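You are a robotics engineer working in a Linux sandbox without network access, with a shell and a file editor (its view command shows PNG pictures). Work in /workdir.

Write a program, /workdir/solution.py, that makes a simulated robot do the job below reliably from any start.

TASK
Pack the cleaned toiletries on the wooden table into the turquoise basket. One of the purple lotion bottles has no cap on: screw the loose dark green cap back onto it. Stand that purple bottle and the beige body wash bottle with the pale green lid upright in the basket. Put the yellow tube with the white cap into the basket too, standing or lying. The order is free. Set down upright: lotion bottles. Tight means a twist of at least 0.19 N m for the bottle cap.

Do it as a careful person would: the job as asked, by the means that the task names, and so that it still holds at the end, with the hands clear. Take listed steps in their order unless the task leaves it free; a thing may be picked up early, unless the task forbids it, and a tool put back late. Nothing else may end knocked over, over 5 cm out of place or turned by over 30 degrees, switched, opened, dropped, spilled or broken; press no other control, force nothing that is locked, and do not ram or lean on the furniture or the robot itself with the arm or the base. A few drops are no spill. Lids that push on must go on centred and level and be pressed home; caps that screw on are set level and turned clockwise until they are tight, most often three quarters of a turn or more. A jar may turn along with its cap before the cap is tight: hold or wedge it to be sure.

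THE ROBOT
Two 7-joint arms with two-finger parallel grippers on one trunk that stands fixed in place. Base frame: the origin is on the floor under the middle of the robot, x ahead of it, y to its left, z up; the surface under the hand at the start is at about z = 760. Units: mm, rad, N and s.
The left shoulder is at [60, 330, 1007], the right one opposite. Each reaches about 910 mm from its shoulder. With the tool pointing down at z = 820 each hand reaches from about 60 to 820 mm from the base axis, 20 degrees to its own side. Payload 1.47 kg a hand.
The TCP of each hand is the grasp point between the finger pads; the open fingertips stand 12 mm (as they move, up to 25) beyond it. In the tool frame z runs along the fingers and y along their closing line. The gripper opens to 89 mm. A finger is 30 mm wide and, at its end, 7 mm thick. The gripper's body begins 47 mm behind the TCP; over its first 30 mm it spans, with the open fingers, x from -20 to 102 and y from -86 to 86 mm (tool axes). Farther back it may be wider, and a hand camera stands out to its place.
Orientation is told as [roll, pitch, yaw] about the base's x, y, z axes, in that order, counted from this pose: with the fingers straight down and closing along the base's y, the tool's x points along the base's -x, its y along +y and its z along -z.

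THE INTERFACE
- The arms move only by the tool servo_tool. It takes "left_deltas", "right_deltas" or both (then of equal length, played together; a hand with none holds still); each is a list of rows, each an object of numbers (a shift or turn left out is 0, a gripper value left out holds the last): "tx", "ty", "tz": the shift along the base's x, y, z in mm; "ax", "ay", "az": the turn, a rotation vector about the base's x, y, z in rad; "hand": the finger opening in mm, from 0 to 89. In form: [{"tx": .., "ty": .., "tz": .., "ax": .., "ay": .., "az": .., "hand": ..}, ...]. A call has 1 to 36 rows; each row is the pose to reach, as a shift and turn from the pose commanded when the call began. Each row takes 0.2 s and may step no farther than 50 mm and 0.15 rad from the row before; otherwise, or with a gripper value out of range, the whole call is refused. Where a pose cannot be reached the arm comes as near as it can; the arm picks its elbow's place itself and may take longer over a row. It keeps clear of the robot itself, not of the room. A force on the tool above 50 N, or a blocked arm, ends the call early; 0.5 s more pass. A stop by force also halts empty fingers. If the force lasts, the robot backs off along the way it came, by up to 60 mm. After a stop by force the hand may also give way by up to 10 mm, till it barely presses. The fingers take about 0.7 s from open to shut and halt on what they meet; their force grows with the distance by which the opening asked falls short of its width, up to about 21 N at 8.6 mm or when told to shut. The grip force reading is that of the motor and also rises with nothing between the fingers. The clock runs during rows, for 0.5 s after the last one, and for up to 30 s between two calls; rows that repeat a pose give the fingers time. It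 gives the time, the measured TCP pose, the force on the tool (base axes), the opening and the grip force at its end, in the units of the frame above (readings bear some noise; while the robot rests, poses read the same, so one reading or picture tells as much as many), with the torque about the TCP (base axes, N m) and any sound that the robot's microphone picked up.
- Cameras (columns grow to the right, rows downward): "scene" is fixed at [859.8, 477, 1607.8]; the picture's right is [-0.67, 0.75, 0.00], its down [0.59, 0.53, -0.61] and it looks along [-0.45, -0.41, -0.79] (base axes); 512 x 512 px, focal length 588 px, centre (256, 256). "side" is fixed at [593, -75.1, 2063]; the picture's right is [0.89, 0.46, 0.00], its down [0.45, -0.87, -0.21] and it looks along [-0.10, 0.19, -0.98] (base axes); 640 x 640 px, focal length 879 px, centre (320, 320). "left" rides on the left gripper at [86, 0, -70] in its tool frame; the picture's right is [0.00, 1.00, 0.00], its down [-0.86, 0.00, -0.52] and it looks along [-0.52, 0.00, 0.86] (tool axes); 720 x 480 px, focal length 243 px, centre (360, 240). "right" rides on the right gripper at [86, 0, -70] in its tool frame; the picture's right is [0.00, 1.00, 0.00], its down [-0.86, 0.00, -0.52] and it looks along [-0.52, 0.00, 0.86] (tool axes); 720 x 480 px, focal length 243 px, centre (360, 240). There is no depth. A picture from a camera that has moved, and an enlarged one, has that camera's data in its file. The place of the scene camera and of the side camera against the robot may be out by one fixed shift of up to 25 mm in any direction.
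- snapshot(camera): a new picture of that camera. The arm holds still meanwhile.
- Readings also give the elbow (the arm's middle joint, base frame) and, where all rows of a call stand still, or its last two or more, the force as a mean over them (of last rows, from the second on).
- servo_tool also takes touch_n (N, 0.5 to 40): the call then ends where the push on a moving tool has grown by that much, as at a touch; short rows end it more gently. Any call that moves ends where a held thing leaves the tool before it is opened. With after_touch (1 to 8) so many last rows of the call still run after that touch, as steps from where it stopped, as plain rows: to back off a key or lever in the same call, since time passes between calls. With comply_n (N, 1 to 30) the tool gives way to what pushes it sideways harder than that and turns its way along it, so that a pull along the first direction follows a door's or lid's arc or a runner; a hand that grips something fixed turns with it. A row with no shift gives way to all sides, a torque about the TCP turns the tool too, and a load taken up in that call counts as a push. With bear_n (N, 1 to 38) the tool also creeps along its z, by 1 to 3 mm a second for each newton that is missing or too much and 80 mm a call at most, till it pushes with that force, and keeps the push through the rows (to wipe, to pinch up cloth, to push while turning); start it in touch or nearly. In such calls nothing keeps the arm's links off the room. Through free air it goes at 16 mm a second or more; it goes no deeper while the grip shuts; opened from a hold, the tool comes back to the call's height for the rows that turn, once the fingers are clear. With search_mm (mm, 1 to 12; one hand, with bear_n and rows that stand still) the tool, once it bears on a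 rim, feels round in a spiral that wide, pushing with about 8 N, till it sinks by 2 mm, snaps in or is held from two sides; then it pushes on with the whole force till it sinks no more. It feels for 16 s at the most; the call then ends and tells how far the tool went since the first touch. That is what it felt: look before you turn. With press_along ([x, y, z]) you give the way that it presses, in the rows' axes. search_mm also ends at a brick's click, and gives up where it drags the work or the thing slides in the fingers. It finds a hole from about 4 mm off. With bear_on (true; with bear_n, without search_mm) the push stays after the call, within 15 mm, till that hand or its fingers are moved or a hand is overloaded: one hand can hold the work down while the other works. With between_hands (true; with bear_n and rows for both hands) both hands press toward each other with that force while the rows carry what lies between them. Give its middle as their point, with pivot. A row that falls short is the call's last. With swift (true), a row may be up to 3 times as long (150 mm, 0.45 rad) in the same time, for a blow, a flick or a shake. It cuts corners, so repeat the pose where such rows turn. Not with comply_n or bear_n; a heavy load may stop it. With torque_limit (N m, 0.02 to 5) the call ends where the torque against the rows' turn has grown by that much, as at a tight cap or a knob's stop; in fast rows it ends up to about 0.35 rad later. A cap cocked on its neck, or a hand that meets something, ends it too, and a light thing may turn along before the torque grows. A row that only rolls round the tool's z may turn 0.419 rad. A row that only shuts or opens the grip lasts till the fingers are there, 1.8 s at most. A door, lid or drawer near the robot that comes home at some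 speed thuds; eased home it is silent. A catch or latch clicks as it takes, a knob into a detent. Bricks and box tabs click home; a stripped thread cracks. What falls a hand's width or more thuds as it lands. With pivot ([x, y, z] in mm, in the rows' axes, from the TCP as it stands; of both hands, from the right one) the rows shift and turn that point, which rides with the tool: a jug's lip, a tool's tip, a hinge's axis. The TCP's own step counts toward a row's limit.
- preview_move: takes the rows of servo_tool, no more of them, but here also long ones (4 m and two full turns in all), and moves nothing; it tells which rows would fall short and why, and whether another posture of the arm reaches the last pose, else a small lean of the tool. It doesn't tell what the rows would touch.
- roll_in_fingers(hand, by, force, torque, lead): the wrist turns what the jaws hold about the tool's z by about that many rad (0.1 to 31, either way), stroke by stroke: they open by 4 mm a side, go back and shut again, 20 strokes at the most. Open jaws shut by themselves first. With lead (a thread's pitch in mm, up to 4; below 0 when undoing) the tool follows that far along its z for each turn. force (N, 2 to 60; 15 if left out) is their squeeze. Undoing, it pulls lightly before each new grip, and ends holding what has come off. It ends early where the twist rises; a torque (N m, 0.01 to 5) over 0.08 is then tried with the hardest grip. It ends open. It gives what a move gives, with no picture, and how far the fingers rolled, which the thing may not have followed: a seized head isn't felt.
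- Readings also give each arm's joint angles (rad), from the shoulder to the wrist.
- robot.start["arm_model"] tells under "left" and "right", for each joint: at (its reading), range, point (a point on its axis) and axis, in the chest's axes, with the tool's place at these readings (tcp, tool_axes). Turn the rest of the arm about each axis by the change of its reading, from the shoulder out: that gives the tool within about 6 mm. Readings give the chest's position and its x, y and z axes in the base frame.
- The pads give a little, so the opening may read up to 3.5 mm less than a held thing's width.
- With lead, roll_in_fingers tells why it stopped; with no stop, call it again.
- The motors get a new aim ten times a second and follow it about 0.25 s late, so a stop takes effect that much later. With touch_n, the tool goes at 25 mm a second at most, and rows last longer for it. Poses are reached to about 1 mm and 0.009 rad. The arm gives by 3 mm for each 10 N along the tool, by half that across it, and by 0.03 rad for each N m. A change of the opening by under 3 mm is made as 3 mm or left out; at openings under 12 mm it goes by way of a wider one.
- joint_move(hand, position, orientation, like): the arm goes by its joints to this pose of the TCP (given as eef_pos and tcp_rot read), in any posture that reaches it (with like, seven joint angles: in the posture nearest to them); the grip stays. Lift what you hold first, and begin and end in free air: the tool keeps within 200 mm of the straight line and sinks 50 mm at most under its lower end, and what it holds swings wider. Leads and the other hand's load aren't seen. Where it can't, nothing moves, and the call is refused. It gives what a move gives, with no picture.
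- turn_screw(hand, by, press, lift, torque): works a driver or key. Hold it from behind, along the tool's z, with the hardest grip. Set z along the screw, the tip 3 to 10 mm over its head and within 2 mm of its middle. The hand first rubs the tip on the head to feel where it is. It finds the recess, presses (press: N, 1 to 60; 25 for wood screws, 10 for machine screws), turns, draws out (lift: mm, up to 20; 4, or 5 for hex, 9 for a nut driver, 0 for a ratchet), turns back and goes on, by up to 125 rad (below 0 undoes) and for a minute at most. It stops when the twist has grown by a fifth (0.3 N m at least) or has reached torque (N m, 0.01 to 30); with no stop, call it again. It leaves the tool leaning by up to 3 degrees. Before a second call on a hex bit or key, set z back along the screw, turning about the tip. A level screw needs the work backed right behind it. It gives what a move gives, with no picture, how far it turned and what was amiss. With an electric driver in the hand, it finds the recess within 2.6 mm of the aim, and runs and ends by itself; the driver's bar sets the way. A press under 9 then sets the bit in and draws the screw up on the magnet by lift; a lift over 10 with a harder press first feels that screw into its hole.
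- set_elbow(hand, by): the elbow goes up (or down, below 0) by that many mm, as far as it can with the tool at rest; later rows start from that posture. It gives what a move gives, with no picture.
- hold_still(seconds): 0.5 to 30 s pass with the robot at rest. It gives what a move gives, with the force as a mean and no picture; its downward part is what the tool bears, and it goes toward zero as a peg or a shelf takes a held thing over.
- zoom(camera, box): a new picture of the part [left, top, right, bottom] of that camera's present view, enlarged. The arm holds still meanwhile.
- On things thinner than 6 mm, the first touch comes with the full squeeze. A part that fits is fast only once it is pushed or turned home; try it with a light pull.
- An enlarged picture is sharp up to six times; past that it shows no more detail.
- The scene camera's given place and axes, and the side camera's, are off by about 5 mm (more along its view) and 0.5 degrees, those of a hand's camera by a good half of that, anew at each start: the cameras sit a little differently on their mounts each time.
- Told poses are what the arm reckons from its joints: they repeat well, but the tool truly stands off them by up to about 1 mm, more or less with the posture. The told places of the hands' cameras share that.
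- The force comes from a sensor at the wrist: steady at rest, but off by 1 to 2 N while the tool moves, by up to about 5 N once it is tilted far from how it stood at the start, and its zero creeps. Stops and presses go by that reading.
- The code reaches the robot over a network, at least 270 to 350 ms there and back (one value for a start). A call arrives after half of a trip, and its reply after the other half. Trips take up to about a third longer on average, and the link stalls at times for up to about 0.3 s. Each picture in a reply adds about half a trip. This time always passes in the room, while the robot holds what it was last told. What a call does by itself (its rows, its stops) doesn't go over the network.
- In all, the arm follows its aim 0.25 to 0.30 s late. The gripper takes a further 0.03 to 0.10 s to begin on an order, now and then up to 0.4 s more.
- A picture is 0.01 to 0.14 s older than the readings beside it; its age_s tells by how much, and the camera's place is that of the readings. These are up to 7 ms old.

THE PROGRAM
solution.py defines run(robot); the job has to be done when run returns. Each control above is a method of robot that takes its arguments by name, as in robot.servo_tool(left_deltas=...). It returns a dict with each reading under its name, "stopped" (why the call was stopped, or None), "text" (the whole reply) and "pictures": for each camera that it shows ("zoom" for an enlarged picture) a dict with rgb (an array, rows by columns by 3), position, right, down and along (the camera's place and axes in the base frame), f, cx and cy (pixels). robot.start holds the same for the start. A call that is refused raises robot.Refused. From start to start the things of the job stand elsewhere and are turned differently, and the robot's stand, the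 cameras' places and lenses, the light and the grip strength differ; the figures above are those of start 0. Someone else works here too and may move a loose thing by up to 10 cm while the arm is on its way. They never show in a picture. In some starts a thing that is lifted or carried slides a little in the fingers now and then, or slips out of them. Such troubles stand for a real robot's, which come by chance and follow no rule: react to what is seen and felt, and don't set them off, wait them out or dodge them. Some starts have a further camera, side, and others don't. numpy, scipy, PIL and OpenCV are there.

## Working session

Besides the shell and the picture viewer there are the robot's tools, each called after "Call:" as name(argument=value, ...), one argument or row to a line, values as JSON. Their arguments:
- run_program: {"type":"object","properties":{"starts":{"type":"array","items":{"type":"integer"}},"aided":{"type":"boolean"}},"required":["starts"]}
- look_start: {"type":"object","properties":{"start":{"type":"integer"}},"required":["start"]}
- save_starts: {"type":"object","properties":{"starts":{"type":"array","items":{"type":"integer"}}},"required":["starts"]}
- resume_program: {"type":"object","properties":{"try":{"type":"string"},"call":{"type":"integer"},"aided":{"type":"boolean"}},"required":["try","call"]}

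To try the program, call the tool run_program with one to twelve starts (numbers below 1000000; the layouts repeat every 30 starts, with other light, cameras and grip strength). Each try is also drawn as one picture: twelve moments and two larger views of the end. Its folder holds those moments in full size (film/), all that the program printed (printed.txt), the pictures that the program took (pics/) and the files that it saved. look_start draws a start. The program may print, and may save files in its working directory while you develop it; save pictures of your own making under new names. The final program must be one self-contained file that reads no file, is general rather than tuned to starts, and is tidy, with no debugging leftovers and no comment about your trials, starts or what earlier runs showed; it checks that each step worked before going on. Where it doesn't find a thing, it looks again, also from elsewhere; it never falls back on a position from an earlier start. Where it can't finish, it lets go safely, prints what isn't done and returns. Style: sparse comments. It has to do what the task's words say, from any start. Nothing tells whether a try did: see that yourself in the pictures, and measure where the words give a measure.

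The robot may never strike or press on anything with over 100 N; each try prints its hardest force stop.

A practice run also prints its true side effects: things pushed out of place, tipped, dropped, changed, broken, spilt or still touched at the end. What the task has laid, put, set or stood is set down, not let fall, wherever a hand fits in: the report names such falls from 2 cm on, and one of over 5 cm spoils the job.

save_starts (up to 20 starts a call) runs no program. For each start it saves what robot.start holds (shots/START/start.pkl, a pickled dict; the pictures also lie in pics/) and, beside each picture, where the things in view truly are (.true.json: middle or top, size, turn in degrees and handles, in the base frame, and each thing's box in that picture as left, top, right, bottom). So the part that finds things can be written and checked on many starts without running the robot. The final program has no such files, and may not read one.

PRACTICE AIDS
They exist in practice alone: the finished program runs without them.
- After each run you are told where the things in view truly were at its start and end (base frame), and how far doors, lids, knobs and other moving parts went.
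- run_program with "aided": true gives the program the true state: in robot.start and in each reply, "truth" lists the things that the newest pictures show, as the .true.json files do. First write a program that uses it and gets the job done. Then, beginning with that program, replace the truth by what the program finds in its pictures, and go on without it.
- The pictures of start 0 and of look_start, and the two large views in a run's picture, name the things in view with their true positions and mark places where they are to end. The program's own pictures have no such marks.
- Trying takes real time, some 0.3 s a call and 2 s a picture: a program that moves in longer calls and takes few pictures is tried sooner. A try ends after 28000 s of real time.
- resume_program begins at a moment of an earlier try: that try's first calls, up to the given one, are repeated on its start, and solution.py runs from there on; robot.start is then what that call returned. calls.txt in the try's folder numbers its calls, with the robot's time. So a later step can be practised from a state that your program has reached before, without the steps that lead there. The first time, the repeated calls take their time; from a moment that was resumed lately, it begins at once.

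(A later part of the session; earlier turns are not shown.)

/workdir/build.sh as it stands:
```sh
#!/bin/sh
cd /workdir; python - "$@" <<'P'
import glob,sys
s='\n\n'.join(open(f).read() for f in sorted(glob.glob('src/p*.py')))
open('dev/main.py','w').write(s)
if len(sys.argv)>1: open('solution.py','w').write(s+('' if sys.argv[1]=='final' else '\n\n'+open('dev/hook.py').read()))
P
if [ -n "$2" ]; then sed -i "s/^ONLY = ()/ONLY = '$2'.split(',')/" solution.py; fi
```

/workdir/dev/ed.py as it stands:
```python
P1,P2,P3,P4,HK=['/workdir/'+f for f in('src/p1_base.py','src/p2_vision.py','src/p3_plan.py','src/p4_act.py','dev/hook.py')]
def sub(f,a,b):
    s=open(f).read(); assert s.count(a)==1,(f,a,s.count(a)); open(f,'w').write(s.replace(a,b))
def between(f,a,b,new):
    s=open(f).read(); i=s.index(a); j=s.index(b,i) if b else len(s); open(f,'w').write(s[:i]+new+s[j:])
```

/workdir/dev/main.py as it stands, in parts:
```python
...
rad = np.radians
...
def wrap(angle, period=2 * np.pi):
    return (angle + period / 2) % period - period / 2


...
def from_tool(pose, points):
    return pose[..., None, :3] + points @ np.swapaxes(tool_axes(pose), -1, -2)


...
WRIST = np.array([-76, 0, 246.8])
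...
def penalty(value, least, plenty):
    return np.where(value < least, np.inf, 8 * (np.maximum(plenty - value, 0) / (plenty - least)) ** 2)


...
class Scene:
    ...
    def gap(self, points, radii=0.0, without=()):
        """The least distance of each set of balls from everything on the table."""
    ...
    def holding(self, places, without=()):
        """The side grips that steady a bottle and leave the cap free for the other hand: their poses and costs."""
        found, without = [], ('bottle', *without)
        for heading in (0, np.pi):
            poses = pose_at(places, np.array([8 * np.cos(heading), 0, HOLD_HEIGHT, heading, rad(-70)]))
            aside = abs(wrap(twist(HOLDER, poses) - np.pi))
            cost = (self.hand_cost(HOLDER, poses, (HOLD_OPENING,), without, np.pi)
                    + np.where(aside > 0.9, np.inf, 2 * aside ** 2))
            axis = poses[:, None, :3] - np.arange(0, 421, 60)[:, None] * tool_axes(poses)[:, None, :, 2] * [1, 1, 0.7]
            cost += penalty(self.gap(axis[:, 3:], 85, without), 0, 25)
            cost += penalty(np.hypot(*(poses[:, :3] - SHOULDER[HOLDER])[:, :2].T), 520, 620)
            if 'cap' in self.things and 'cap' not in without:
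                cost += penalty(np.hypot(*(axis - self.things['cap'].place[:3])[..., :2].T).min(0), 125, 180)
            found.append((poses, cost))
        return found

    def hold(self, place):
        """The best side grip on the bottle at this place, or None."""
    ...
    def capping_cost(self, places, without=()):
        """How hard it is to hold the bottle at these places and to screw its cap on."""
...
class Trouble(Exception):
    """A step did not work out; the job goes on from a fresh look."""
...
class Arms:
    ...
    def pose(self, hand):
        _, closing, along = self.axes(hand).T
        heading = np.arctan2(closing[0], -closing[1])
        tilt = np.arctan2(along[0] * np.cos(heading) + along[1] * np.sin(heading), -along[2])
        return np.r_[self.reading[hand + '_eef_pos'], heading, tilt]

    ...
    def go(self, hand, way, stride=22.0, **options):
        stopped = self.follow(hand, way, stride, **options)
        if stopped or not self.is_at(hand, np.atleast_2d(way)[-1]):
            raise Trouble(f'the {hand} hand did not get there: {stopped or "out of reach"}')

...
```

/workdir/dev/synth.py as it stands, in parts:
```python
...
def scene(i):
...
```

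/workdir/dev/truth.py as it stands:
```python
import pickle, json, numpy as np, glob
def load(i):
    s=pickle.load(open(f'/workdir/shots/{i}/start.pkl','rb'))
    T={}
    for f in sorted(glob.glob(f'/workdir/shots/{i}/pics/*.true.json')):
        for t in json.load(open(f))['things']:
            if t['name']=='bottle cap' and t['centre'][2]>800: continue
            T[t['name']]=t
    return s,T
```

```bash
cd /workdir && sed -n 1,380p src/p4_act.py
```

```text
# ---------------------------------------------------------------- moving

class Trouble(Exception):
    """A step did not work out; the job goes on from a fresh look."""


class NoWay(Trouble):
    """No motion was found for a step."""


class Arms:
    """The robot's controls in terms of tool poses."""

    def __init__(self, robot):
        self.robot, self.reading = robot, dict(robot.start)

    def call(self, control, **arguments):
        try:
            reply = getattr(self.robot, control)(**arguments)
        except self.robot.Refused as refusal:
            raise Trouble(f'{control} was refused: {refusal}') from None
        self.reading.update(reply)
        return reply

    def axes(self, hand):
        return Rotation.from_euler('xyz', self.reading[hand + '_tcp_rot']).as_matrix() * [-1, 1, -1]

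    def pose(self, hand):
        _, closing, along = self.axes(hand).T
        heading = np.arctan2(closing[0], -closing[1])
        tilt = np.arctan2(along[0] * np.cos(heading) + along[1] * np.sin(heading), -along[2])
        return np.r_[self.reading[hand + '_eef_pos'], heading, tilt]

    def opening(self, hand):
        return self.reading[hand + '_opening']

    def balls(self, hand):
        return np.r_[arm_balls(hand, self.reading[hand + '_joint angles']),
                     np.column_stack(hand_at(self.pose(hand), self.opening(hand)))]

    def rows(self, hand, way):
        shifts = way[:, :3] - self.reading[hand + '_eef_pos']
        turns = Rotation.from_matrix(tool_axes(way) @ self.axes(hand).T).as_rotvec()
        rows = np.c_[shifts, turns]
        lead_in = np.linspace(0, rows[0], int(np.linalg.norm(turns[0]) / 0.125) + 2)[1:-1]
        return {hand + '_deltas': [dict(zip(('tx', 'ty', 'tz', 'ax', 'ay', 'az'), map(float, row)))
                                   for row in (*lead_in, *rows)]}

    def paced(self, hand, way, stride):
        way = np.vstack([self.pose(hand), way])
        way[:, 3] = np.unwrap(way[:, 3])
        steps = np.diff(way, axis=0)
        sizes = np.maximum(np.linalg.norm(steps[:, :3], axis=1) / stride, np.hypot(*steps[:, 3:].T) / 0.1)
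        marks = np.r_[0, np.cumsum(sizes + 1e-6)]
        times = np.linspace(0, marks[-1], int(marks[-1]) + 2)[1:]
        return np.stack([np.interp(times, marks, column) for column in way.T], -1)

    def follow(self, hand, way, stride=22.0, **options):
        """Moves along these poses; tells why it stopped early, if it did."""
        way = self.paced(hand, way, stride)
        for first in range(0, len(way), 28):
            stopped = self.call('servo_tool', **self.rows(hand, way[first:first + 28]), **options)['stopped']
            if stopped:
                return stopped
        return None

    def can_follow(self, hand, way):
        rows = self.rows(hand, self.paced(hand, way, 45)[:28])
        return 'fall short' not in self.call('preview_move', **rows)['text']

    def is_at(self, hand, pose):
        error = self.pose(hand) - pose
        return np.linalg.norm(error[:3]) < 7 and abs(wrap(error[3:])).max() < 0.12

    def go(self, hand, way, stride=22.0, **options):
        stopped = self.follow(hand, way, stride, **options)
        if stopped or not self.is_at(hand, np.atleast_2d(way)[-1]):
            raise Trouble(f'the {hand} hand did not get there: {stopped or "out of reach"}')

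    def grip(self, hand, opening):
        if abs(self.opening(hand) - opening) > 2:
            self.call('servo_tool', **{hand + '_deltas': [{'hand': float(opening)}] * 2})
        return self.opening(hand)

    def travel(self, hand, pose):
        """Goes from free air to free air by the joints."""
        here = self.pose(hand)
        if np.linalg.norm((here - pose)[:3]) < 40 and abs(wrap(here - pose)[3:]).max() < 0.3:
            return self.go(hand, pose)
        joints = easy_posture(hand, pose)
        orientation = Rotation.from_matrix(tool_axes(pose) * [-1, 1, -1]).as_euler('xyz')
        arguments = dict(hand=hand, position=pose[:3].tolist(), orientation=orientation.tolist(),
                         like=None if joints is None else joints.tolist())
        try:
            self.call('joint_move', **arguments)
        except Trouble:
            if pose is REST[hand]:
                raise
            self.travel(hand, REST[hand])
            self.call('joint_move', **arguments)
        if not self.is_at(hand, pose):
            raise Trouble(f'the {hand} hand did not get there')

    def rest(self, hand):
        if not self.is_at(hand, REST[hand]):
            self.travel(hand, REST[hand])


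def mirrored(hand, x, y, z, heading, tilt):
    return np.array([x, y * SIDE[hand], z, rad(heading) * SIDE[hand], rad(tilt)])


REST = {hand: mirrored(hand, 330, 400, 1130, -35, 55) for hand in HANDS}
LOOKOUTS = [[(720, 170, 1075, -12, 38), (480, 130, 1080, 80, 0)],
            [(640, 380, 1090, -50, 30), (360, 160, 1110, -10, 25)],
            [(660, 20, 1070, 30, 12), (330, 330, 1090, 40, 10)]]


# ---------------------------------------------------------------- the job

SURE = 0.4
TWIST = 0.28
CAP_ABOVE, CAP_SEATED = 172.0, 147.5


class Job:
    def __init__(self, robot):
        self.arms, self.scene = Arms(robot), Scene()
        tables = colour_tables()
        self.eyes = {hand: Eye(tables) for hand in HANDS}
        self.kinds = {'basket': 'basket', 'bottle': 'open', 'wash': 'wash', 'tube': 'tube', 'cap': 'cap'}
        self.foreign = np.zeros(GRID.shape[:2], bool)  # where the things stand that are no part of the job
        self.held, self.sights, self.peered, self.handled = {}, {}, set(), set()
        self.tight = self.basket_shifted = False

    # ------------------------------------------------------------ looking

    def look(self, hand, spot=None):
        """A picture of this hand's camera, enlarged round the spot if one is given."""
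        arms = self.arms
        view = View(arms.call('snapshot', camera=hand)['pictures'][hand], self.eyes[hand], arms.pose(hand))
        if spot is not None:
            middle = np.clip(view.project(spot)[0], 60, np.subtract(view.usable.shape[::-1], 60))
            box = [int(edge) for edge in (*(middle - 60), *(middle + 60))]
            view = View(arms.call('zoom', camera=hand, box=box)['pictures']['zoom'], view.eye, view.tool)
        view.hide_fingers(arms.opening(hand))
        if self.scene.table is not None:
            view.note_table(self.scene.edge > 12)
        for ball in arms.balls(other(hand)):
            view.paint(view.usable, swollen(ball[None, :3], 0.9 * ball[3] + 1), 0)
        for holder, (name, grasp) in self.held.items():
            load = load_points(self.kinds[name], grasp)
            view.paint(view.usable, from_tool(arms.pose(holder), swollen(load, 4)), 0)
        return view

    def settled(self, name, views, kind, place):
        """The thing at this place, standing on the table or on the basket's floor, fitted to the views."""
        return Thing(kind, refine(views, SHAPES[kind], self.scene.standing(name, place), 4))

    def find(self, name, views, region, rivals=(), sure=SURE):
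        """The thing, standing or lying, in this region and clear of its rivals, or None."""
        kind, things = self.kinds[name], [self.scene.things[rival] for rival in rivals if rival != 'basket']
        if kind == 'capped':
            region = region & ~self.foreign

        def possible(stance, place):
            core = from_place(place, hull_of(stance) * [0.7, 0.3, 0.5])
            return (region[cells(place)] and not (stance == 'open' and has_cap(views, place))
                    and all(thing_gap(*thing, core).min() > -4 for thing in things))

        def candidates(stance):
            last = self.scene.things.get(name)
            return search(views, SHAPES[stance], region, [last.place] if last and last.kind == stance else [])

        found = [(score - 0.1 * (stance != kind) - 0.15 * self.foreign[cells(place)], stance, place)
                 for stance in (kind, kind + ' lying') if stance in SHAPES
                 for score, place in candidates(stance) if score > sure and possible(stance, place)]
        score, *best = max(found, key=lambda item: item[0], default=[0])
        return self.settled(name, views, *best) if score > sure - 0.05 else None

    def survey(self):
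        """Finds every thing afresh, from more places as long as one is missing."""
        scene, views = self.scene, []
        for hand in HANDS:
            self.arms.rest(hand)
            self.arms.grip(hand, 89)
        for lookouts in LOOKOUTS:
            for hand in HANDS:
                for pose in [mirrored(hand, *lookout) for lookout in lookouts] + [REST[hand]]:
                    self.arms.travel(hand, pose)
                    views.append(self.look(hand))
                eye = self.eyes[hand]
                eye.calibrate([view for view in views if view.eye is eye], self.arms.opening(hand))
            table, missing, self.sights, self.peered = table_top(views), [], {}, set()
            inner = ndimage.binary_erosion(table, iterations=3)
            for view in views:
                view.note_table(inner)
            for name in self.kinds:
                old = scene.things.get(name)
                new = (old and self.find(name, views, inner & around(old.place, 170), self.sights)
                       or self.find(name, views, inner, self.sights))
                if new:
                    scene.update(name, new)
                    self.sights[name] = list(views)
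                elif name not in scene.contents():
                    missing.append(name)
            if not missing:
                break
        scene.things = {name: thing for name, thing in scene.things.items() if name not in missing}
        known = [from_place(thing.place, points_of(thing.kind)) for thing in scene.things.values()]
        scene.set_room(table, clutter_heights(views, table, known))
        if not missing and not self.tight:
            self.foreign = (scene.heights > 0) | ndimage.maximum_filter(scene.heights > 100, 13)

    def observe(self, hand, *watched):
        """Takes a picture and brings the things in it up to date; tells whether any has moved."""
        view, scene, moved = self.look(hand), self.scene, False
        for name in [name for name in self.kinds if name in scene.things and name not in dict(self.held.values())]:
            old = scene.things[name]
            shape = SHAPES[old.kind]
            seen, bare = exposure(view, shape, old.place)
            if seen < 0.35 or (name not in watched and bare < 0.12):
                continue
            new = self.settled(name, [view], *old)
            if likeness([view], shape, new.place) < SURE or exposure(view, shape, new.place)[1] > 0.2:
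                if bare < 0.25:
                    continue
                new = self.find(name, [view], (scene.edge > 12) & around(old.place, 170))
                if not new or new.kind != old.kind:
                    raise Trouble(f'the {name} is not where it was')
            distance = np.linalg.norm(view.told - old.place[:3])
            shift = shift_between(old, new) / max(9 if name == 'basket' else 6, distance / 55)
            misfit = (seen > 0.6 and name not in scene.contents()
                      and overlap([view], shape, old.place) < 0.85 * overlap([view], shape, new.place))
            if (shift > 1 and bare > 0.1) or (shift > 2.2 and misfit):
                self.sights[name], moved = [view], True
                scene.update(name, new)
            elif name in watched and name in self.sights and distance < 450:
                self.sights[name] = self.sights[name][-10:] + [view]
                scene.update(name, self.settled(name, self.sights[name], *old))
        return moved

    def peer(self, name):
        """Takes a close look at a thing, once after each survey; False if it takes none."""
        arms, (kind, place) = self.arms, self.scene.things[name]
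        hand, top = nearer(place), points_of(kind)[:, 2].max()
        outward = azimuth(hand, place)
        for back, above in product((70, 110), (60, 110, 170)):
            pose = np.r_[place[:3] + rot_z(outward) @ [-back, 0, top + above], outward, rad(55)]
            column = self.scene.column(hand, pose, 89, ())
            if name not in self.peered and column is not None and self.scene.gap(*hand_at(pose, 89)) > 15:
                arms.rest(other(hand))
                arms.travel(hand, column[-1])
                arms.grip(hand, 89)
                arms.go(hand, column[::-1], touch_n=4)
                self.peered.add(name)
                self.sights[name] = []
                self.observe(hand, name)
                self.rise(hand)
                return True
        return False

    def look_round(self, place, stands, spot=None):
        """Views of a place from the free air above it, each from so far back and aside, with such a tilt."""
        hand, views = nearer(place), []
        self.arms.rest(other(hand))
        outward = azimuth(hand, place)
        for back, aside, tilt in stands:
            poses = np.array([[*(place[:3] + rot_z(outward) @ [-back - more, aside, 300]), outward, rad(tilt)]
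                              for more in sorted(range(-200, 400, 20), key=abs)])
            easy = (reach_left(hand, poses) > 10) & (poses[:, 0] > 270)
            self.arms.travel(hand, way_up(hand, poses[easy.argmax()], 89)[-1])
            self.arms.grip(hand, 89)
            views.append(self.look(hand, spot))
        return views

    def examine_cap(self):
        """Looks closely at which way up the cap is."""
        place = self.scene.things['cap'].place
        views = self.look_round(place, ((60, -200, 20), (60, 200, 20), (220, 0, 40)), raised(place[:3], 15))
        found = self.find('cap', views, around(place, 50))
        if not found:
            raise Trouble('the cap is not where it was')
        cap = self.scene.things['cap'] = Thing(*cap_stance(views, found.place))
        self.sights['cap'] = views if cap.kind == 'cap lying' else []

    def inspect(self):
        """Looks into the basket from above to see that all stands there as it should."""
        scene = self.scene
        basket = scene.things['basket'].place
        views = self.look_round(basket, ((90, -80, 25), (90, 80, 25), (190, 0, 45)))
        for k, name in enumerate(self.kinds):
            thing = self.find(name, views, around(basket, 120), list(self.kinds)[:k], 0.75 * SURE)
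            if not thing:
                del scene.things[name]
                raise Trouble(f'the {name} was not seen where it belongs')
            scene.things[name] = thing
        self.arms.rest(nearer(basket))

    # ------------------------------------------------------------ taking and putting

    def setback(self, hand, pose, reason):
        self.scene.missed[hand].append(pose)
        return Trouble(reason)

    def rise(self, hand):
        pose, opening = self.arms.pose(hand), self.arms.opening(hand)
        if height_needed(pose, opening) > 20:
            self.arms.follow(hand, way_up(hand, pose, opening))

    def approach(self, name, pick, watcher=None):
        """Brings the open hand round the thing, looking on the way; False if something has moved meanwhile."""
        arms, (hand, grasp, _, column, _) = self.arms, pick
        arms.grip(hand, grasp.opening)
        arms.travel(hand, column[-1])
        if self.observe(watcher or hand, name):
            return False
        top = points_of(self.scene.things[name].kind)[:, 2].max() + self.scene.things[name].place[2]
        hover = min(np.searchsorted(column[:, 2], top + 50), len(column) - 1)
        for way, options in ((column[hover:], {}), (column[:hover + 1], {'touch_n': 4})):
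            target = pose_at(self.scene.things[name].place, grasp.take)
            change = np.r_[(target - pick.pose)[:3], wrap(target[3] - pick.pose[3]), 0]
            stopped = arms.follow(hand, way[::-1] + change, **options)
            if self.observe(watcher or hand, name):
                self.rise(hand)
                return False
            if stopped or not arms.is_at(hand, way[0] + change):
                raise self.setback(hand, pick.pose, f'the {hand} hand did not get round the {name}')
        return True

    def shut_on(self, name, hand, grasp):
        aim = 0 if grasp.firm else max(grasp.width - 6, 0)
        width = self.arms.grip(hand, aim)
        if abs(width - grasp.width) > (8 if grasp.firm else 5):
            self.arms.grip(hand, grasp.opening)
            raise Trouble(f'the fingers did not shut on the {name} as they should')
        return grasp._replace(width=width)

    def take(self, name, planner, plan):
        """Grips the thing; gives the plan that holds by then, or None if none is left."""
        self.handled.add(name)
        for _ in range(4):
            if not len(self.scene.busy_arm):
                self.arms.rest(other(plan.pick.hand))
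            if self.approach(name, plan.pick):
                self.held[plan.pick.hand] = name, self.shut_on(name, *plan.pick[:2])
                return plan
            plan = planner()
            if not plan:
                return None
        raise Trouble(f'the {name} keeps moving')

    def carry(self, hand, way, stride=18.0, **options):
        """Moves with the load; tells whether the move was stopped."""
        stopped = self.arms.follow(hand, way, stride, **options)
        name, grasp = self.held[hand]
        if self.arms.opening(hand) < 12 or 'leave' in (stopped or '') or 'left the' in (stopped or ''):
            del self.held[hand]
            raise Trouble(f'the {name} slipped out of the fingers')
        return stopped

    def carry_leg(self, hand, way, stride=18.0):
        """Carries the load along these poses and checks the grip."""
        name, grasp = self.held[hand]
        if self.carry(hand, way, stride) or not self.arms.is_at(hand, way[-1]):
            raise self.setback(hand, way[-1], f'the {name} was held up on its way')
        if self.arms.opening(hand) < grasp.width - 3:
            hold = raised(grasp.hold, SAG[self.kinds[name]] / 2)
            self.held[hand] = name, grasp._replace(width=self.arms.opening(hand), hold=hold)
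            raise Trouble(f'the {name} slid in the fingers')

    def carry_along(self, hand, path, onward=(), watch=False):
        """Carries the load in short legs while the way on is in reach; False if it sees that something has moved."""
        arms, start, done = self.arms, self.arms.pose(hand), 1
        path = np.vstack([np.r_[start[:2], path[0, 2], start[3:]], path[1:]])
        self.carry_leg(hand, path[:1], 10)
        while done < len(path):
            if arms.can_follow(hand, [*path[done:], *onward]):
                self.carry_leg(hand, path[done:done + 8])
                done += 8
```

```bash
cd /workdir && sed -n 380,723p src/p4_act.py; cat dev/logic.py
```

```text
                done += 8
            else:
                # The arm picks its posture call by call, so legs can lead it to a joint's end that one call avoids.
                if arms.can_follow(hand, path[:done][::-1]):
                    self.carry_leg(hand, path[:done][::-1])
                if not arms.is_at(hand, path[0]) or not arms.can_follow(hand, [*path, *onward]):
                    raise self.setback(hand, path[-1], f'the {hand} arm cannot carry its load that way')
                self.carry_leg(hand, path, 32)
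                done = len(path)
            if watch and self.observe(hand, 'basket'):
                return False
        return True

    def holding(self, hand):
        return Pick(hand, self.held[hand][1], self.arms.pose(hand), None, 0.0)

    def set_down(self, hand, place):
        """Lowers the load until it stands, and lets go."""
        name, grasp = self.held[hand]
        end, sag = pose_at(place, grasp.hold), SAG[self.kinds[name]]
        touched = (self.carry(hand, raised(end, min(sag, self.arms.pose(hand)[2] - end[2])), 5, touch_n=4)
                   or self.carry(hand, raised(end, -sag), 2, touch_n=2.5))
        if self.arms.pose(hand)[2] > end[2] + (sag + 8 if touched else 5):
            self.carry(hand, raised(self.arms.pose(hand), 25))
            raise self.setback(hand, end, f'the {name} did not get down to its place')
        self.arms.grip(hand, min(self.arms.opening(hand) + RELEASE + 1, 89))
        del self.held[hand]
        self.sights.pop(name, None)
        self.scene.things[name] = Thing(self.kinds[name], place)

    def deliver(self, name, plan, places):
        hand = plan.pick.hand
        for _ in range(4):
            if self.carry_along(hand, plan.path, plan.retreat, watch=True):
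                break
            plan = self.scene.transfer(name, [self.holding(hand)], *places())
            if not plan:
                raise Trouble(f'no place is left for the {name}')
        else:
            raise Trouble('things keep moving')
        self.set_down(hand, plan.place)
        self.arms.follow(hand, plan.retreat[plan.retreat[:, 2] > self.arms.pose(hand)[2] + 3], 12)
        self.observe(hand, name)

    def move(self, name, places):
        """Takes a thing to the best of the places that places() gives; False if there is no way."""
        def planner():
            picks = self.scene.picks(name)
            return self.scene.transfer(name, picks, *places()) if picks else None

        plan = planner()
        if not plan:
            return False
        plan = self.take(name, planner, plan)
        if plan:
            self.deliver(name, plan, places)
        return True

    def slide(self, name, plan):
        """Pulls or pushes a thing over the table; False if there is no plan for it."""
        if not plan:
            return False
        arms, (hand, grasp) = self.arms, plan.pick[:2]
        arms.rest(other(hand))
        if self.approach(name, plan.pick):
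            self.shut_on(name, hand, grasp)
            start, shift = arms.pose(hand), plan.path[-1] - plan.pick.pose
            arms.follow(hand, raised(start + shift, 1.5 if grasp.width else 0), 5, touch_n=6)
            if grasp.width:
                arms.grip(hand, grasp.opening)
            else:
                arms.follow(hand, arms.pose(hand) - 6 * shift / np.linalg.norm(shift))
            self.scene.update(name, self.scene.things[name]._replace(place=plan.place))
            self.sights[name] = []
            self.rise(hand)
            self.observe(hand, name)
        return True

    def put_aside(self, hand):
        """Sets the load down right where it is, or else on the nearest open spot."""
        (name, grasp), scene, pose = self.held[hand], self.scene, self.arms.pose(hand)
        scene.things[name] = Thing(self.kinds[name], place_under(pose, grasp.hold))
        below = scene.standing(name, scene.things[name].place)
        if (abs(pose[4] - grasp.hold[4]) < 0.05 and not scene.setbacks(hand, pose) and scene.is_free(name, below)
                and np.isfinite(scene.put_cost(name, hand, grasp, below[None])[0])):
            return self.set_down(hand, below)
        plan = scene.transfer(name, [self.holding(hand)], *scene.table_places(name))
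        if plan:
            self.deliver(name, plan, lambda: scene.table_places(name))

    def unload(self, hand):
        """Puts aside what the hand holds; failing that, lowers it until it bears on something."""
        for least in (self.scene.least, 6.0, 2.5, 2.5):
            if hand in self.held:
                self.scene.least = least
                with suppress(Trouble):
                    self.put_aside(hand)
        if hand in self.held:
            self.carry(hand, raised(self.arms.pose(hand), -300), 5, touch_n=3)
            del self.held[hand]

    def let_go(self):
        """Sets down what is still held and takes the hands up."""
        for hand in (CAPPER, HOLDER):
            self.unload(hand)
            if self.arms.reading[hand + '_grasp_force'] > 5:
                self.arms.grip(hand, min(self.arms.opening(hand) + 24, 89))
            self.rise(hand)
            if len(self.scene.busy_arm):
                self.arms.rest(hand)
        self.scene.busy_arm = ()

    # ------------------------------------------------------------ packing

    def packed(self, name):
        thing = self.scene.things.get(name)
        return (bool(thing) and thing.kind == self.kinds[name] and self.scene.over_basket(thing.place)
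                and name not in dict(self.held.values()))

    def clear_way(self, name, planner):
        """Moves aside a thing of the job that blocks what planner(without) would do."""
        scene = self.scene
        loose = [n for n in scene.things if n not in (name, 'basket') and not self.packed(n)]
        for without in [(n,) for n in loose] + [tuple(loose)] * (len(loose) > 1):
            plan = planner(without)
            if not plan:
                continue
            centres, radii = swept(plan, self.kinds[name])
            for blocker in without:
                kind, place = scene.things[blocker]

                def aside():
                    places, costs = scene.table_places(blocker)
                    gaps = in_batches(lambda batch: (thing_gap(upright(kind), batch, centres) - radii).min(-1), places)
                    return places, costs + penalty(gaps, 20, 50) + np.minimum(self.onward_cost(blocker, places), 30) / 2

                if (thing_gap(kind, place, centres) - radii).min() < 20 and self.move(blocker, aside):
                    return True
        return False

    def still_to_pack(self, name):
        return sum(n != name and not self.packed(n) for n in ('wash', 'bottle'))

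    def onward_cost(self, name, places, without=()):
        """How hard the thing's next step would be from these places."""
        if name == 'cap':
            above = pose_at(places, np.array([0, 0, 250, 0, 0]))
            return penalty(reach_left(CAPPER, above), 20, 90) + penalty(-places[:, 1], 30, 200)
        if name == 'bottle' and not self.tight:
            return self.scene.capping_cost(places, without)
        return self.scene.packing_cost(name, places, self.still_to_pack(name), without)

    def staging(self, name, without=()):
        places, costs = self.scene.table_places(name, without)
        here = self.scene.things[name]
        same = (np.hypot(*(places - here.place)[:, :2].T) < 35) & (abs(wrap(places[:, 3] - here.place[3])) < 0.3)
        costs = costs + self.onward_cost(name, places, without)
        return places, costs + np.where(same & (here.kind == self.kinds[name]), np.inf, 0)

    def shift_basket(self, name):
        """Draws the basket aside, once and only a little, where that frees the thing."""
        scene = self.scene
        if self.basket_shifted or 'basket' not in scene.things or scene.picks(name):
            return False
        for plan in scene.basket_shifts(name):
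            trial = scene.changed('basket', plan.place)
            if trial.picks(name) or trial.slide(name):
                self.basket_shifted = True
                return self.slide('basket', plan)
        return False

    def restage(self, name):
        """Moves the thing to where its next step is easier, or moves aside what keeps it from that."""
        scene = self.scene

        def unblocked(without):
            picks = scene.picks(name, without)
            return picks and scene.transfer(name, picks, *self.staging(name, without), without)

        return (self.move(name, lambda: self.staging(name)) or self.clear_way(name, unblocked)
                or self.slide(name, scene.slide(name))
                or self.clear_way(name, lambda without: scene.slide(name, without)) or self.shift_basket(name))

    def pack(self, name):
        """One step toward having the thing in the basket: straight in, or by way of the table."""
        scene = self.scene
        for scene.least in (6.0, 2.5):
            if self.move(name, lambda: scene.basket_places(name, self.still_to_pack(name))) or self.restage(name):
                return
        if not self.peer(name) and not self.unpack(name):
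            raise NoWay(f'found no way to pack the {name}')

    def unpack(self, name):
        """Takes a thing out of the basket again if there is no room left for this one."""
        others = [n for n in ('bottle', 'wash', 'tube') if n != name and n in self.scene.contents()]
        if not others or np.isfinite(self.staging(name)[1]).any():
            return False
        return any(self.move(n, lambda: self.scene.table_places(n)) for n in others)

    # ------------------------------------------------------------ capping

    def cap(self):
        """One step toward a tight cap: turning it right way up, making room for both hands, or screwing it on."""
        scene = self.scene
        if 'cap' in self.handled or scene.things['cap'].kind != 'cap':
            self.examine_cap()
        bottle = scene.things['bottle']
        for scene.least in (6.0, 2.5):
            if scene.things['cap'].kind != 'cap' or not scene.picks('cap', hands=[CAPPER]):
                if self.restage('cap'):
                    return
                continue
            holdable = bottle.kind == 'open' and scene.hold(bottle.place)
            here = scene.capping_cost(bottle.place[None])[0] if holdable else np.inf
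            best = scene.stations()[1].min(initial=np.inf) / 2
            if here > best + 3 and self.move('bottle', scene.stations):
                return
            if np.isfinite(here):
                return self.screw()
            if self.restage('bottle' if np.isfinite(best) else 'cap'):
                return
        if not self.peer('cap') and not self.peer('bottle'):
            raise NoWay('found no way to cap the bottle')

    def steady_bottle(self):
        """Takes hold of the bottle from the side; False if something has moved meanwhile."""
        arms, scene = self.arms, self.scene
        pick = scene.hold(scene.things['bottle'].place)
        arms.rest(CAPPER)
        if not self.approach('bottle', pick, watcher=CAPPER):
            return False
        self.shut_on('bottle', HOLDER, pick.grasp)
        scene.busy_arm = arms.balls(HOLDER)
        pose, place = arms.pose(HOLDER), scene.things['bottle'].place
        across = tool_axes(pose)[:, 1]
        scene.things['bottle'] = Thing('open', place + np.r_[across * ((pose[:3] - place[:3]) @ across), 0])
        return True

    def screw(self):
        arms, scene = self.arms, self.scene
        if not self.steady_bottle():
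            return
        neck = scene.things['bottle'].place

        def planner():
            places = spread(neck[0], neck[1], rad(np.arange(0, 360, 30)), TABLE + CAP_ABOVE)
            return scene.transfer('cap', scene.picks('cap', hands=[CAPPER]), places, np.zeros(len(places)))

        plan = planner()
        plan = plan and self.take('cap', planner, plan)
        if not plan:
            raise Trouble('the cap cannot be taken while the bottle is held')
        seat = np.r_[neck[:2], arms.pose(CAPPER)[2] + CAP_SEATED, plan.path[-1, 3:]]
        self.carry_along(CAPPER, plan.path)
        self.seat_cap(seat)
        if arms.pose(CAPPER)[2] > seat[2] + 3:
            arms.grip(CAPPER, 46)
            arms.follow(CAPPER, np.r_[arms.pose(CAPPER)[:2], seat[2:]], 3, touch_n=4)
        self.tighten()
        self.kinds['bottle'], self.tight = 'capped', True
        del self.kinds['cap'], scene.things['cap']
        scene.things['bottle'] = Thing('capped', np.r_[arms.pose(CAPPER)[:2], neck[2:]])
        self.let_go()

    def seat_cap(self, seat):
        """Lowers the cap onto the neck, feeling round if it lands on the rim."""
        arms = self.arms
        along = np.r_[rot_z(arms.pose(HOLDER)[3])[:, 0], 0, 0]
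        for aside in (0, 5, -5):
            self.carry(CAPPER, raised(seat + aside * along, 36), 10, touch_n=4)
            self.carry(CAPPER, raised(seat + aside * along, -5), 1.5, touch_n=2.5)
            touched = arms.pose(CAPPER)[2]
            if touched < seat[2] + 9:
                return
            arms.call('servo_tool', **{CAPPER + '_deltas': [{}] * 5}, bear_n=8, search_mm=5)
            if arms.pose(CAPPER)[2] < touched - 7:
                return
            self.carry(CAPPER, np.r_[arms.pose(CAPPER)[:2], seat[2] + 36, seat[3:]], 10)
        raise Trouble('the cap did not go onto the neck')

    def roll(self, by):
        """Turns the cap; gives how far the fingers rolled, and whether the twist asked for was reached."""
        reply = self.arms.call('roll_in_fingers', hand=CAPPER, by=by, force=20, torque=TWIST, lead=3 * np.sign(by))
        rolled = re.search(r'rolled: *-?([\d.]+)', reply['text'])
        return float(rolled.group(1)) if rolled else 0.0, 'torque' in (reply['stopped'] or '')

    def tighten(self):
        """Screws the cap tight; one that jams early or never grips is taken off again."""
        rolled, firm = self.roll(14.0)
        if firm and rolled > 3.5:
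            del self.held[CAPPER]
            return
        self.roll(-rolled - 4)
        self.arms.grip(CAPPER, 0)
        self.carry(CAPPER, raised(self.arms.pose(CAPPER), 30), 5, touch_n=8)
        raise Trouble('the cap did not screw on')

    # ------------------------------------------------------------ the whole

    def left_to_do(self):
        return [step for step in ('tube', 'wash', 'cap', 'bottle')
                if not (self.tight if step == 'cap' else self.packed(step))]

    def next_step(self, tries):
        steps = [step for step in self.left_to_do() if tries[step] < 14 and (step != 'bottle' or self.tight)
                 and {step, 'basket', 'bottle' if step == 'cap' else step} <= set(self.scene.things)]
        return steps[0] if steps else None

    def work(self):
        tries, lost = Counter(), True
        for _ in range(60):
            try:
                fresh = lost
                if lost:
                    self.let_go()
                    self.survey()
                    lost = False
                step = self.next_step(tries)
                if step:
                    tries[step] += 1
                    self.cap() if step == 'cap' else self.pack(step)
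                elif fresh:
                    return
                elif self.left_to_do():
                    lost = True
                else:
                    self.inspect()
                    if not self.left_to_do():
                        return
            except Trouble as trouble:
                print('Looking again:', trouble)
                if isinstance(trouble, NoWay):
                    tries[step] += 5
                lost = True
        with suppress(Trouble):
            self.let_go()
            self.survey()


def run(robot):
    job = Job(robot)
    job.work()
    left = job.left_to_do()
    print('Not done: ' + ', '.join(left) if left else 'All is packed, and the cap is tight.')
from synth import *
class Fake(Job):
    def __init__(s,sc):
        s.scene=sc; s.kinds={'basket':'basket','bottle':'open','wash':'wash','tube':'tube','cap':'cap'}; s.held={}; s.tight=s.basket_shifted=False; s.log=[]
    def move(s,name,places):
        picks=s.scene.picks(name); p=s.scene.transfer(name,picks,*places()) if picks else None
        if not p: return False
        s.scene.things[name]=Thing(s.kinds[name],p.place); s.log.append('%s:%s%s%s(c%.0f)'%(name[0],p.pick.hand[0],'B' if s.scene.over_basket(p.place) else 'T','!' if s.scene.least<5 else '',p.cost)); return True
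    def slide(s,name,p):
        t0=time.time()
        if not p: return False
        old=s.scene.things[name]; s.scene.things[name]=old._replace(place=p.place); g=p.pick.grasp
        s.log.append('[%s %s %s%s x%.0f t%.0f reach%.0f d(%.0f %.0f %.0f) c%.0f]'%(name[:2],p.pick.hand[0],'pull' if g.width else 'push','!' if s.scene.least<5 else '',g.take[0],np.degrees(g.take[4]),reach_left(p.pick.hand,p.pick.pose),*(p.place-old.place)[:2],np.degrees((p.place-old.place)[3]),p.cost)); return True
    def peer(s,name): return False
    def screw(s):
        sc=s.scene; neck=sc.things['bottle'].place; h=sc.hold(neck)
        sc.busy_arm=np.r_[arm_balls(HOLDER,easy_posture(HOLDER,h.pose)),np.column_stack(hand_at(h.pose,38))]
        places=spread(neck[0],neck[1],rad(np.arange(0,360,30)),TABLE+CAP_ABOVE)
        p=sc.transfer('cap',sc.picks('cap',hands=[CAPPER]),places,np.zeros(len(places))); sc.busy_arm=()
        if not p: raise Trouble('cap cannot be taken')
        s.kinds['bottle'],s.tight='capped',True; del s.kinds['cap'],sc.things['cap']; sc.things['bottle']=Thing('capped',neck); s.log.append('SCREW')
    def go(s,only=None):
        t0=time.time()
        for _ in range(16):
            left=s.left_to_do()
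            if not left or (only and left[0]!=only): return 'ok '+' '.join(s.log)+' %.0fs'%(time.time()-t0)
            try: s.cap() if left[0]=='cap' else s.pack(left[0])
            except Trouble as e: return 'FAIL '+' '.join(s.log)+' '+str(e)
        return 'LOOP '+' '.join(s.log)
if __name__=='__main__':
    for i in map(int,sys.argv[2:]): print(i,Fake(scene(i)).go(sys.argv[1] if sys.argv[1]!='all' else None),flush=True)
```

```bash
cd /workdir/dev && cp -r ../src src_D0 && python - <<'E'
from ed import *
sub(P3, """            cost += penalty(self.gap(axis[:, 3:], 85, without), 0, 25)
""", """            cost += penalty(self.gap(axis[:, 3:], 85, without), 0, 25)
            hanging_wrist = from_tool(poses, np.array([[WRIST[0], 0, -WRIST[2]]]))
            cost += penalty(self.gap(hanging_wrist, 58, without), 6, 25)
""")
E
cd /workdir && ./build.sh && cd dev && python - <<'E'
from main import *
import numpy as np
p=np.array([570,-30,862,rad(127),rad(-70)])
print(from_tool(p,np.array([[WRIST[0],0,-WRIST[2]],[-WRIST[0],0,-WRIST[2]],[0,0,-WRIST[2]]])))
E
cat synth.py | head -40
```

```text
[[ 446.07268095  134.457107   1017.82721055]
 [ 414.78608616  175.97582061  874.99393219]
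 [ 430.42938355  155.21646381  946.41057137]]
import sys,time; sys.path.insert(0,'/workdir/dev')
from main import *
import truth, data, lab
def scene(i):
    s,T=truth.load(i)
    if i in data.SURVEYS: T={**T,**data.survey(i)[1]}
    cap={9:(590,-150),21:(540,-100)}.get(i) or T['bottle cap']['centre'][:2]
    T['bottle cap']=dict(centre=[*cap,775],yaw=0); ox,oy=round(cap[0]-540,-1),round(cap[1]+100,-1)
    if i==14: ox,oy=-50,-50
    P=lab.places(T); sc=Scene()
    for n,k in(('basket','basket'),('bottle','open'),('wash','wash'),('tube','tube'),('cap','cap')): sc.things[n]=Thing(k,P[k])
    x,y=GRID[...,0]-ox,GRID[...,1]-oy; H=np.zeros(x.shape)
    for cx,cy,a,b,yaw,top in((990,-247,21,34,0,195),(1004,-66,21,37,0,195),(1001,38,21,36,0,195),(995,118,20,20,0,195 if i!=11 else 0),(577,-353,138,66,10,85),(700,570,50,40,0,50),(800,740,50,50,0,195),(1010,650,50,50,0,195)):
        l=(np.stack([x-cx,y-cy,x*0],-1))@rot_z(rad(yaw)); H[(abs(l[...,0])<a)&(abs(l[...,1])<b)]=top
    sc.set_room((x>360)&(x<1110)&(y>-560)&(y<800),H); return sc
def show(p,t0):
    if p is None: return 'NONE %.0fs'%(time.time()-t0)
    g=p.pick.grasp
    return '%s%s c%.0f/%.0f x%.0f h%.0f t%.0f o%.0f ->(%.0f,%.0f,%.0f) lift%.0f %.0fs'%(p.pick.hand[0],'' if g.firm else ' pull' if g.width else ' push',p.pick.cost,p.cost,g.take[0],np.degrees(g.take[3]),np.degrees(g.take[4]),g.opening,*p.place[:2],np.degrees(p.place[3]),p.path[:,2].max()-p.pick.pose[2],time.time()-t0)
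```

```bash
cd /workdir/dev && python - <<'E'
from ed import *
sub(P3, """            hanging_wrist = from_tool(poses, np.array([[WRIST[0], 0, -WRIST[2]]]))
            cost += penalty(self.gap(hanging_wrist, 58, without), 6, 25)
""", """            cost += penalty(self.gap(from_tool(poses, -WRIST[None]), 58, without), 6, 25)
""")
E
cd /workdir && ./build.sh && cd dev && (timeout 560 python logic.py all $(seq 0 14) > /tmp/l1.txt 2>&1 &  timeout 560 python logic.py all $(seq 15 29) > /tmp/l2.txt 2>&1; wait; cat /tmp/l1.txt /tmp/l2.txt)
```

```text
Traceback (most recent call last):
  File "/workdir/dev/logic.py", line 31, in <module>
    for i in map(int,sys.argv[2:]): print(i,Fake(scene(i)).go(sys.argv[1] if sys.argv[1]!='all' else None),flush=True)
                                            ~~~~~~~~~~~~~~~~~^^^^^^^^^^^^^^^^^^^^^^^^^^^^^^^^^^^^^^^^^^^^^
  File "/workdir/dev/logic.py", line 27, in go
    try: s.cap() if left[0]=='cap' else s.pack(left[0])
         ~~~~~^^
  File "/workdir/dev/main.py", line 1719, in cap
    if 'cap' in self.handled or scene.things['cap'].kind != 'cap':
                ^^^^^^^^^^^^
AttributeError: 'Fake' object has no attribute 'handled'
Traceback (most recent call last):
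  File "/workdir/dev/logic.py", line 31, in <module>
    for i in map(int,sys.argv[2:]): print(i,Fake(scene(i)).go(sys.argv[1] if sys.argv[1]!='all' else None),flush=True)
                                            ~~~~~~~~~~~~~~~~~^^^^^^^^^^^^^^^^^^^^^^^^^^^^^^^^^^^^^^^^^^^^^
  File "/workdir/dev/logic.py", line 27, in go
    try: s.cap() if left[0]=='cap' else s.pack(left[0])
         ~~~~~^^
  File "/workdir/dev/main.py", line 1719, in cap
    if 'cap' in self.handled or scene.things['cap'].kind != 'cap':
                ^^^^^^^^^^^^
AttributeError: 'Fake' object has no attribute 'handled'
```

```bash
cd /workdir/dev && sed -i 's/s.held={}; s.tight/s.held={}; s.handled=set(); s.tight/' logic.py && (timeout 560 python logic.py all $(seq 0 14) > /tmp/l1.txt 2>&1 &  timeout 560 python logic.py all $(seq 15 29) > /tmp/l2.txt 2>&1; wait; cat /tmp/l1.txt /tmp/l2.txt)
```

```text
0 ok t:lB(c10) w:lB(c5) b:lT(c21) SCREW b:lB(c6) 3s
1 ok t:rT(c17) t:lB(c4) w:lB(c6) b:rT(c19) SCREW b:rB(c4) 5s
2 ok t:rT(c13) t:lB(c10) w:lB(c6) b:rT(c14) SCREW b:lB(c7) 4s
3 ok t:rT(c10) t:lB(c5) w:lB(c5) b:rT(c22) SCREW b:rB(c5) 5s
4 ok t:lB(c14) w:lB(c5) b:rT(c11) SCREW b:lB(c3) 2s
5 ok t:rB(c14) w:lB(c4) b:lT(c8) SCREW b:lB(c11) 3s
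6 ok t:rT(c20) t:lB(c5) w:lB(c8) b:rT(c20) SCREW b:lB(c3) 5s
7 ok t:rT(c15) t:lB(c10) w:lB(c5) b:lT(c22) SCREW b:lB(c3) 4s
8 ok t:lB(c7) w:lB(c6) b:lT(c22) SCREW b:lB(c2) 3s
9 ok b:rT(c9) [tu r push x-75 t50 reach30 d(-17 42 -51) c11] t:rT(c15) t:lB(c6) w:lB(c7) SCREW b:lB(c3) 5s
10 ok t:lB(c7) w:lB(c6) b:rT(c15) SCREW b:lB(c3) 3s
11 ok [tu l push x-76 t60 reach17 d(3 8 -12) c40] [tu l pull x-51 t63 reach4 d(-117 -56 0) c11] t:lB(c18) w:lB(c7) b:lT(c21) SCREW b:lB(c10) 3s
12 ok b:rT(c13) t:rT(c11) t:lB(c4) w:lB(c5) b:lT(c9) SCREW b:lB(c3) 6s
13 ok b:rT(c15) t:rB(c24) w:lB(c9) b:lT(c12) SCREW b:rT(c9) b:lB(c5) 5s
14 ok w:rT(c2) t:lB(c6) w:lB(c6) b:rT(c13) SCREW b:lB(c9) 6s
15 ok t:rT(c10) t:lB(c5) w:lB(c7) b:lT(c14) SCREW b:lB(c2) 5s
16 ok t:rT(c28) t:lB(c20) w:lB(c13) b:lT(c10) SCREW b:rT(c12) b:lB(c9) 5s
17 ok [ba l push x90 t20 reach196 d(-33 8 0) c0] [tu r push x-76 t60 reach8 d(-5 8 -14) c33] [tu r pull x-49 t56 reach4 d(-97 -87 0) c9] t:rT(c8) t:lB(c5) w:lB(c6) b:rT(c12) SCREW b:rB(c6) 7s
18 ok t:rT(c12) t:lB(c10) w:lB(c4) b:rT(c17) SCREW b:lB(c7) 4s
19 ok [ba l push! x90 t20 reach278 d(-34 0 0) c0] [tu l pull! x-41 t48 reach3 d(-29 127 0) c13] t:lT(c16) t:lB(c5) w:rB(c5) b:lT(c17) SCREW b:lB(c3) 9s
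20 ok t:rB(c15) w:lB(c4) b:lT(c10) SCREW b:rB(c4) 3s
21 ok t:lB(c6) w:lB(c5) b:rT(c24) SCREW b:lB(c3) 3s
22 ok t:rT(c11) t:lB(c5) w:rB(c12) b:rT(c11) SCREW b:lB(c3) 5s
23 ok t:rT(c9) t:lB(c5) w:lB(c6) b:rT(c16) SCREW b:lB(c9) 5s
24 ok t:rT(c10) t:lB(c5) w:lB(c5) b:lT(c20) SCREW b:lB(c3) 5s
25 ok t:lB(c9) w:lB(c5) b:rT(c11) SCREW b:lB(c6) 3s
26 ok t:lB(c11) w:lB(c5) b:rT(c33) SCREW b:lB(c4) 2s
27 ok t:rT(c21) t:lB(c5) w:lB(c5) b:rT(c15) SCREW b:rB(c4) 4s
28 ok t:lB(c13) w:lB(c5) SCREW b:lB(c8) 2s
29 ok [tu r push! x-82 t60 reach48 d(1 -42 55) c19] t:rT(c15) t:lB(c5) w:lB(c5) b:rT(c10) SCREW b:rB(c4) 7s
```

```bash
cd /workdir/dev && cat > st.py <<'E'
import sys
from logic import *
class F2(Fake):
    def screw(s):
        sc=s.scene; p=sc.things['bottle'].place; h=sc.hold(p)
        g=sc.gap(from_tool(h.pose[None],-WRIST[None]),58,('bottle',))[0]
        print(i,'station (%.0f %.0f) head %.0f cost %.0f wristgap %.0f'%(*p[:2],np.degrees(wrap(h.pose[3])),sc.capping_cost(p[None])[0],g),flush=True)
        raise Trouble('')
for i in map(int,sys.argv[1:]): F2(scene(i)).go()
E
(python st.py $(seq 0 14) > /tmp/n1.txt & python st.py $(seq 15 29) > /tmp/n2.txt; wait)
cp main.py main_new.py; grep -v 'from_tool(poses, -WRIST' main_new.py > main.py
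(python st.py $(seq 0 14) > /tmp/o1.txt & python st.py $(seq 15 29) > /tmp/o2.txt; wait); mv main_new.py main.py
paste <(cat /tmp/o1.txt /tmp/o2.txt) <(cat /tmp/n1.txt /tmp/n2.txt) | column -t -s $'\t'
```

```text
bash: column: command not found
```

```bash
paste <(cat /tmp/o1.txt /tmp/o2.txt) <(cat /tmp/n1.txt /tmp/n2.txt); cd /workdir; grep -c 'from_tool(poses, -WRIST' dev/main.py
```

```text
0 station (540 60) head 119 cost 9 wristgap 56	0 station (540 60) head 119 cost 9 wristgap 56
1 station (570 30) head 133 cost 7 wristgap 89	1 station (570 30) head 133 cost 7 wristgap 89
2 station (570 0) head 108 cost 5 wristgap 167	2 station (570 0) head 108 cost 5 wristgap 167
3 station (540 60) head 106 cost 9 wristgap 151	3 station (540 60) head 106 cost 9 wristgap 151
4 station (570 -30) head 102 cost 3 wristgap 99	4 station (570 -30) head 102 cost 3 wristgap 99
5 station (570 -30) head 173 cost 3 wristgap 213	5 station (570 -30) head 173 cost 3 wristgap 213
6 station (570 30) head 106 cost 7 wristgap 88	6 station (570 30) head 106 cost 7 wristgap 88
7 station (540 60) head 164 cost 9 wristgap 242	7 station (540 60) head 164 cost 9 wristgap 242
8 station (570 60) head 135 cost 9 wristgap 170	8 station (570 60) head 135 cost 9 wristgap 170
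9 station (570 0) head 106 cost 5 wristgap 42	9 station (570 0) head 106 cost 5 wristgap 42
10 station (570 0) head 139 cost 5 wristgap 129	10 station (570 0) head 139 cost 5 wristgap 129
11 station (540 60) head 172 cost 9 wristgap 242	11 station (540 60) head 172 cost 9 wristgap 242
12 station (570 -30) head 124 cost 3 wristgap 106	12 station (570 -30) head 124 cost 3 wristgap 106
13 station (570 0) head 110 cost 5 wristgap 75	13 station (570 0) head 110 cost 5 wristgap 75
14 station (570 0) head 159 cost 4 wristgap 236	14 station (570 0) head 159 cost 4 wristgap 236
15 station (570 0) head 129 cost 5 wristgap 104	15 station (570 0) head 129 cost 5 wristgap 104
16 station (570 -30) head 117 cost 3 wristgap 199	16 station (570 -30) head 117 cost 3 wristgap 199
17 station (570 -30) head 113 cost 3 wristgap 51	17 station (570 -30) head 113 cost 3 wristgap 51
18 station (570 0) head 123 cost 5 wristgap 242	18 station (570 0) head 123 cost 5 wristgap 242
19 station (570 0) head 151 cost 7 wristgap 102	19 station (570 0) head 151 cost 7 wristgap 102
20 station (570 -30) head 121 cost 3 wristgap 79	20 station (570 -30) head 121 cost 3 wristgap 79
21 station (540 60) head 120 cost 9 wristgap 45	21 station (540 60) head 120 cost 9 wristgap 45
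22 station (570 -30) head 126 cost 3 wristgap 114	22 station (570 -30) head 126 cost 3 wristgap 114
23 station (570 0) head 110 cost 5 wristgap 47	23 station (570 0) head 110 cost 5 wristgap 47
24 station (570 30) head 142 cost 7 wristgap 103	24 station (570 30) head 142 cost 7 wristgap 103
25 station (570 -30) head 167 cost 3 wristgap 184	25 station (570 -30) head 167 cost 3 wristgap 184
26 station (690 -150) head 102 cost 12 wristgap 14	26 station (690 -150) head 102 cost 15 wristgap 14
27 station (570 0) head 114 cost 5 wristgap 97	27 station (570 0) head 114 cost 5 wristgap 97
28 station (555 23) head 156 cost 5 wristgap 242	28 station (555 23) head 156 cost 5 wristgap 242
29 station (570 -30) head -177 cost 3 wristgap 222	29 station (570 -30) head -177 cost 3 wristgap 222
1
```

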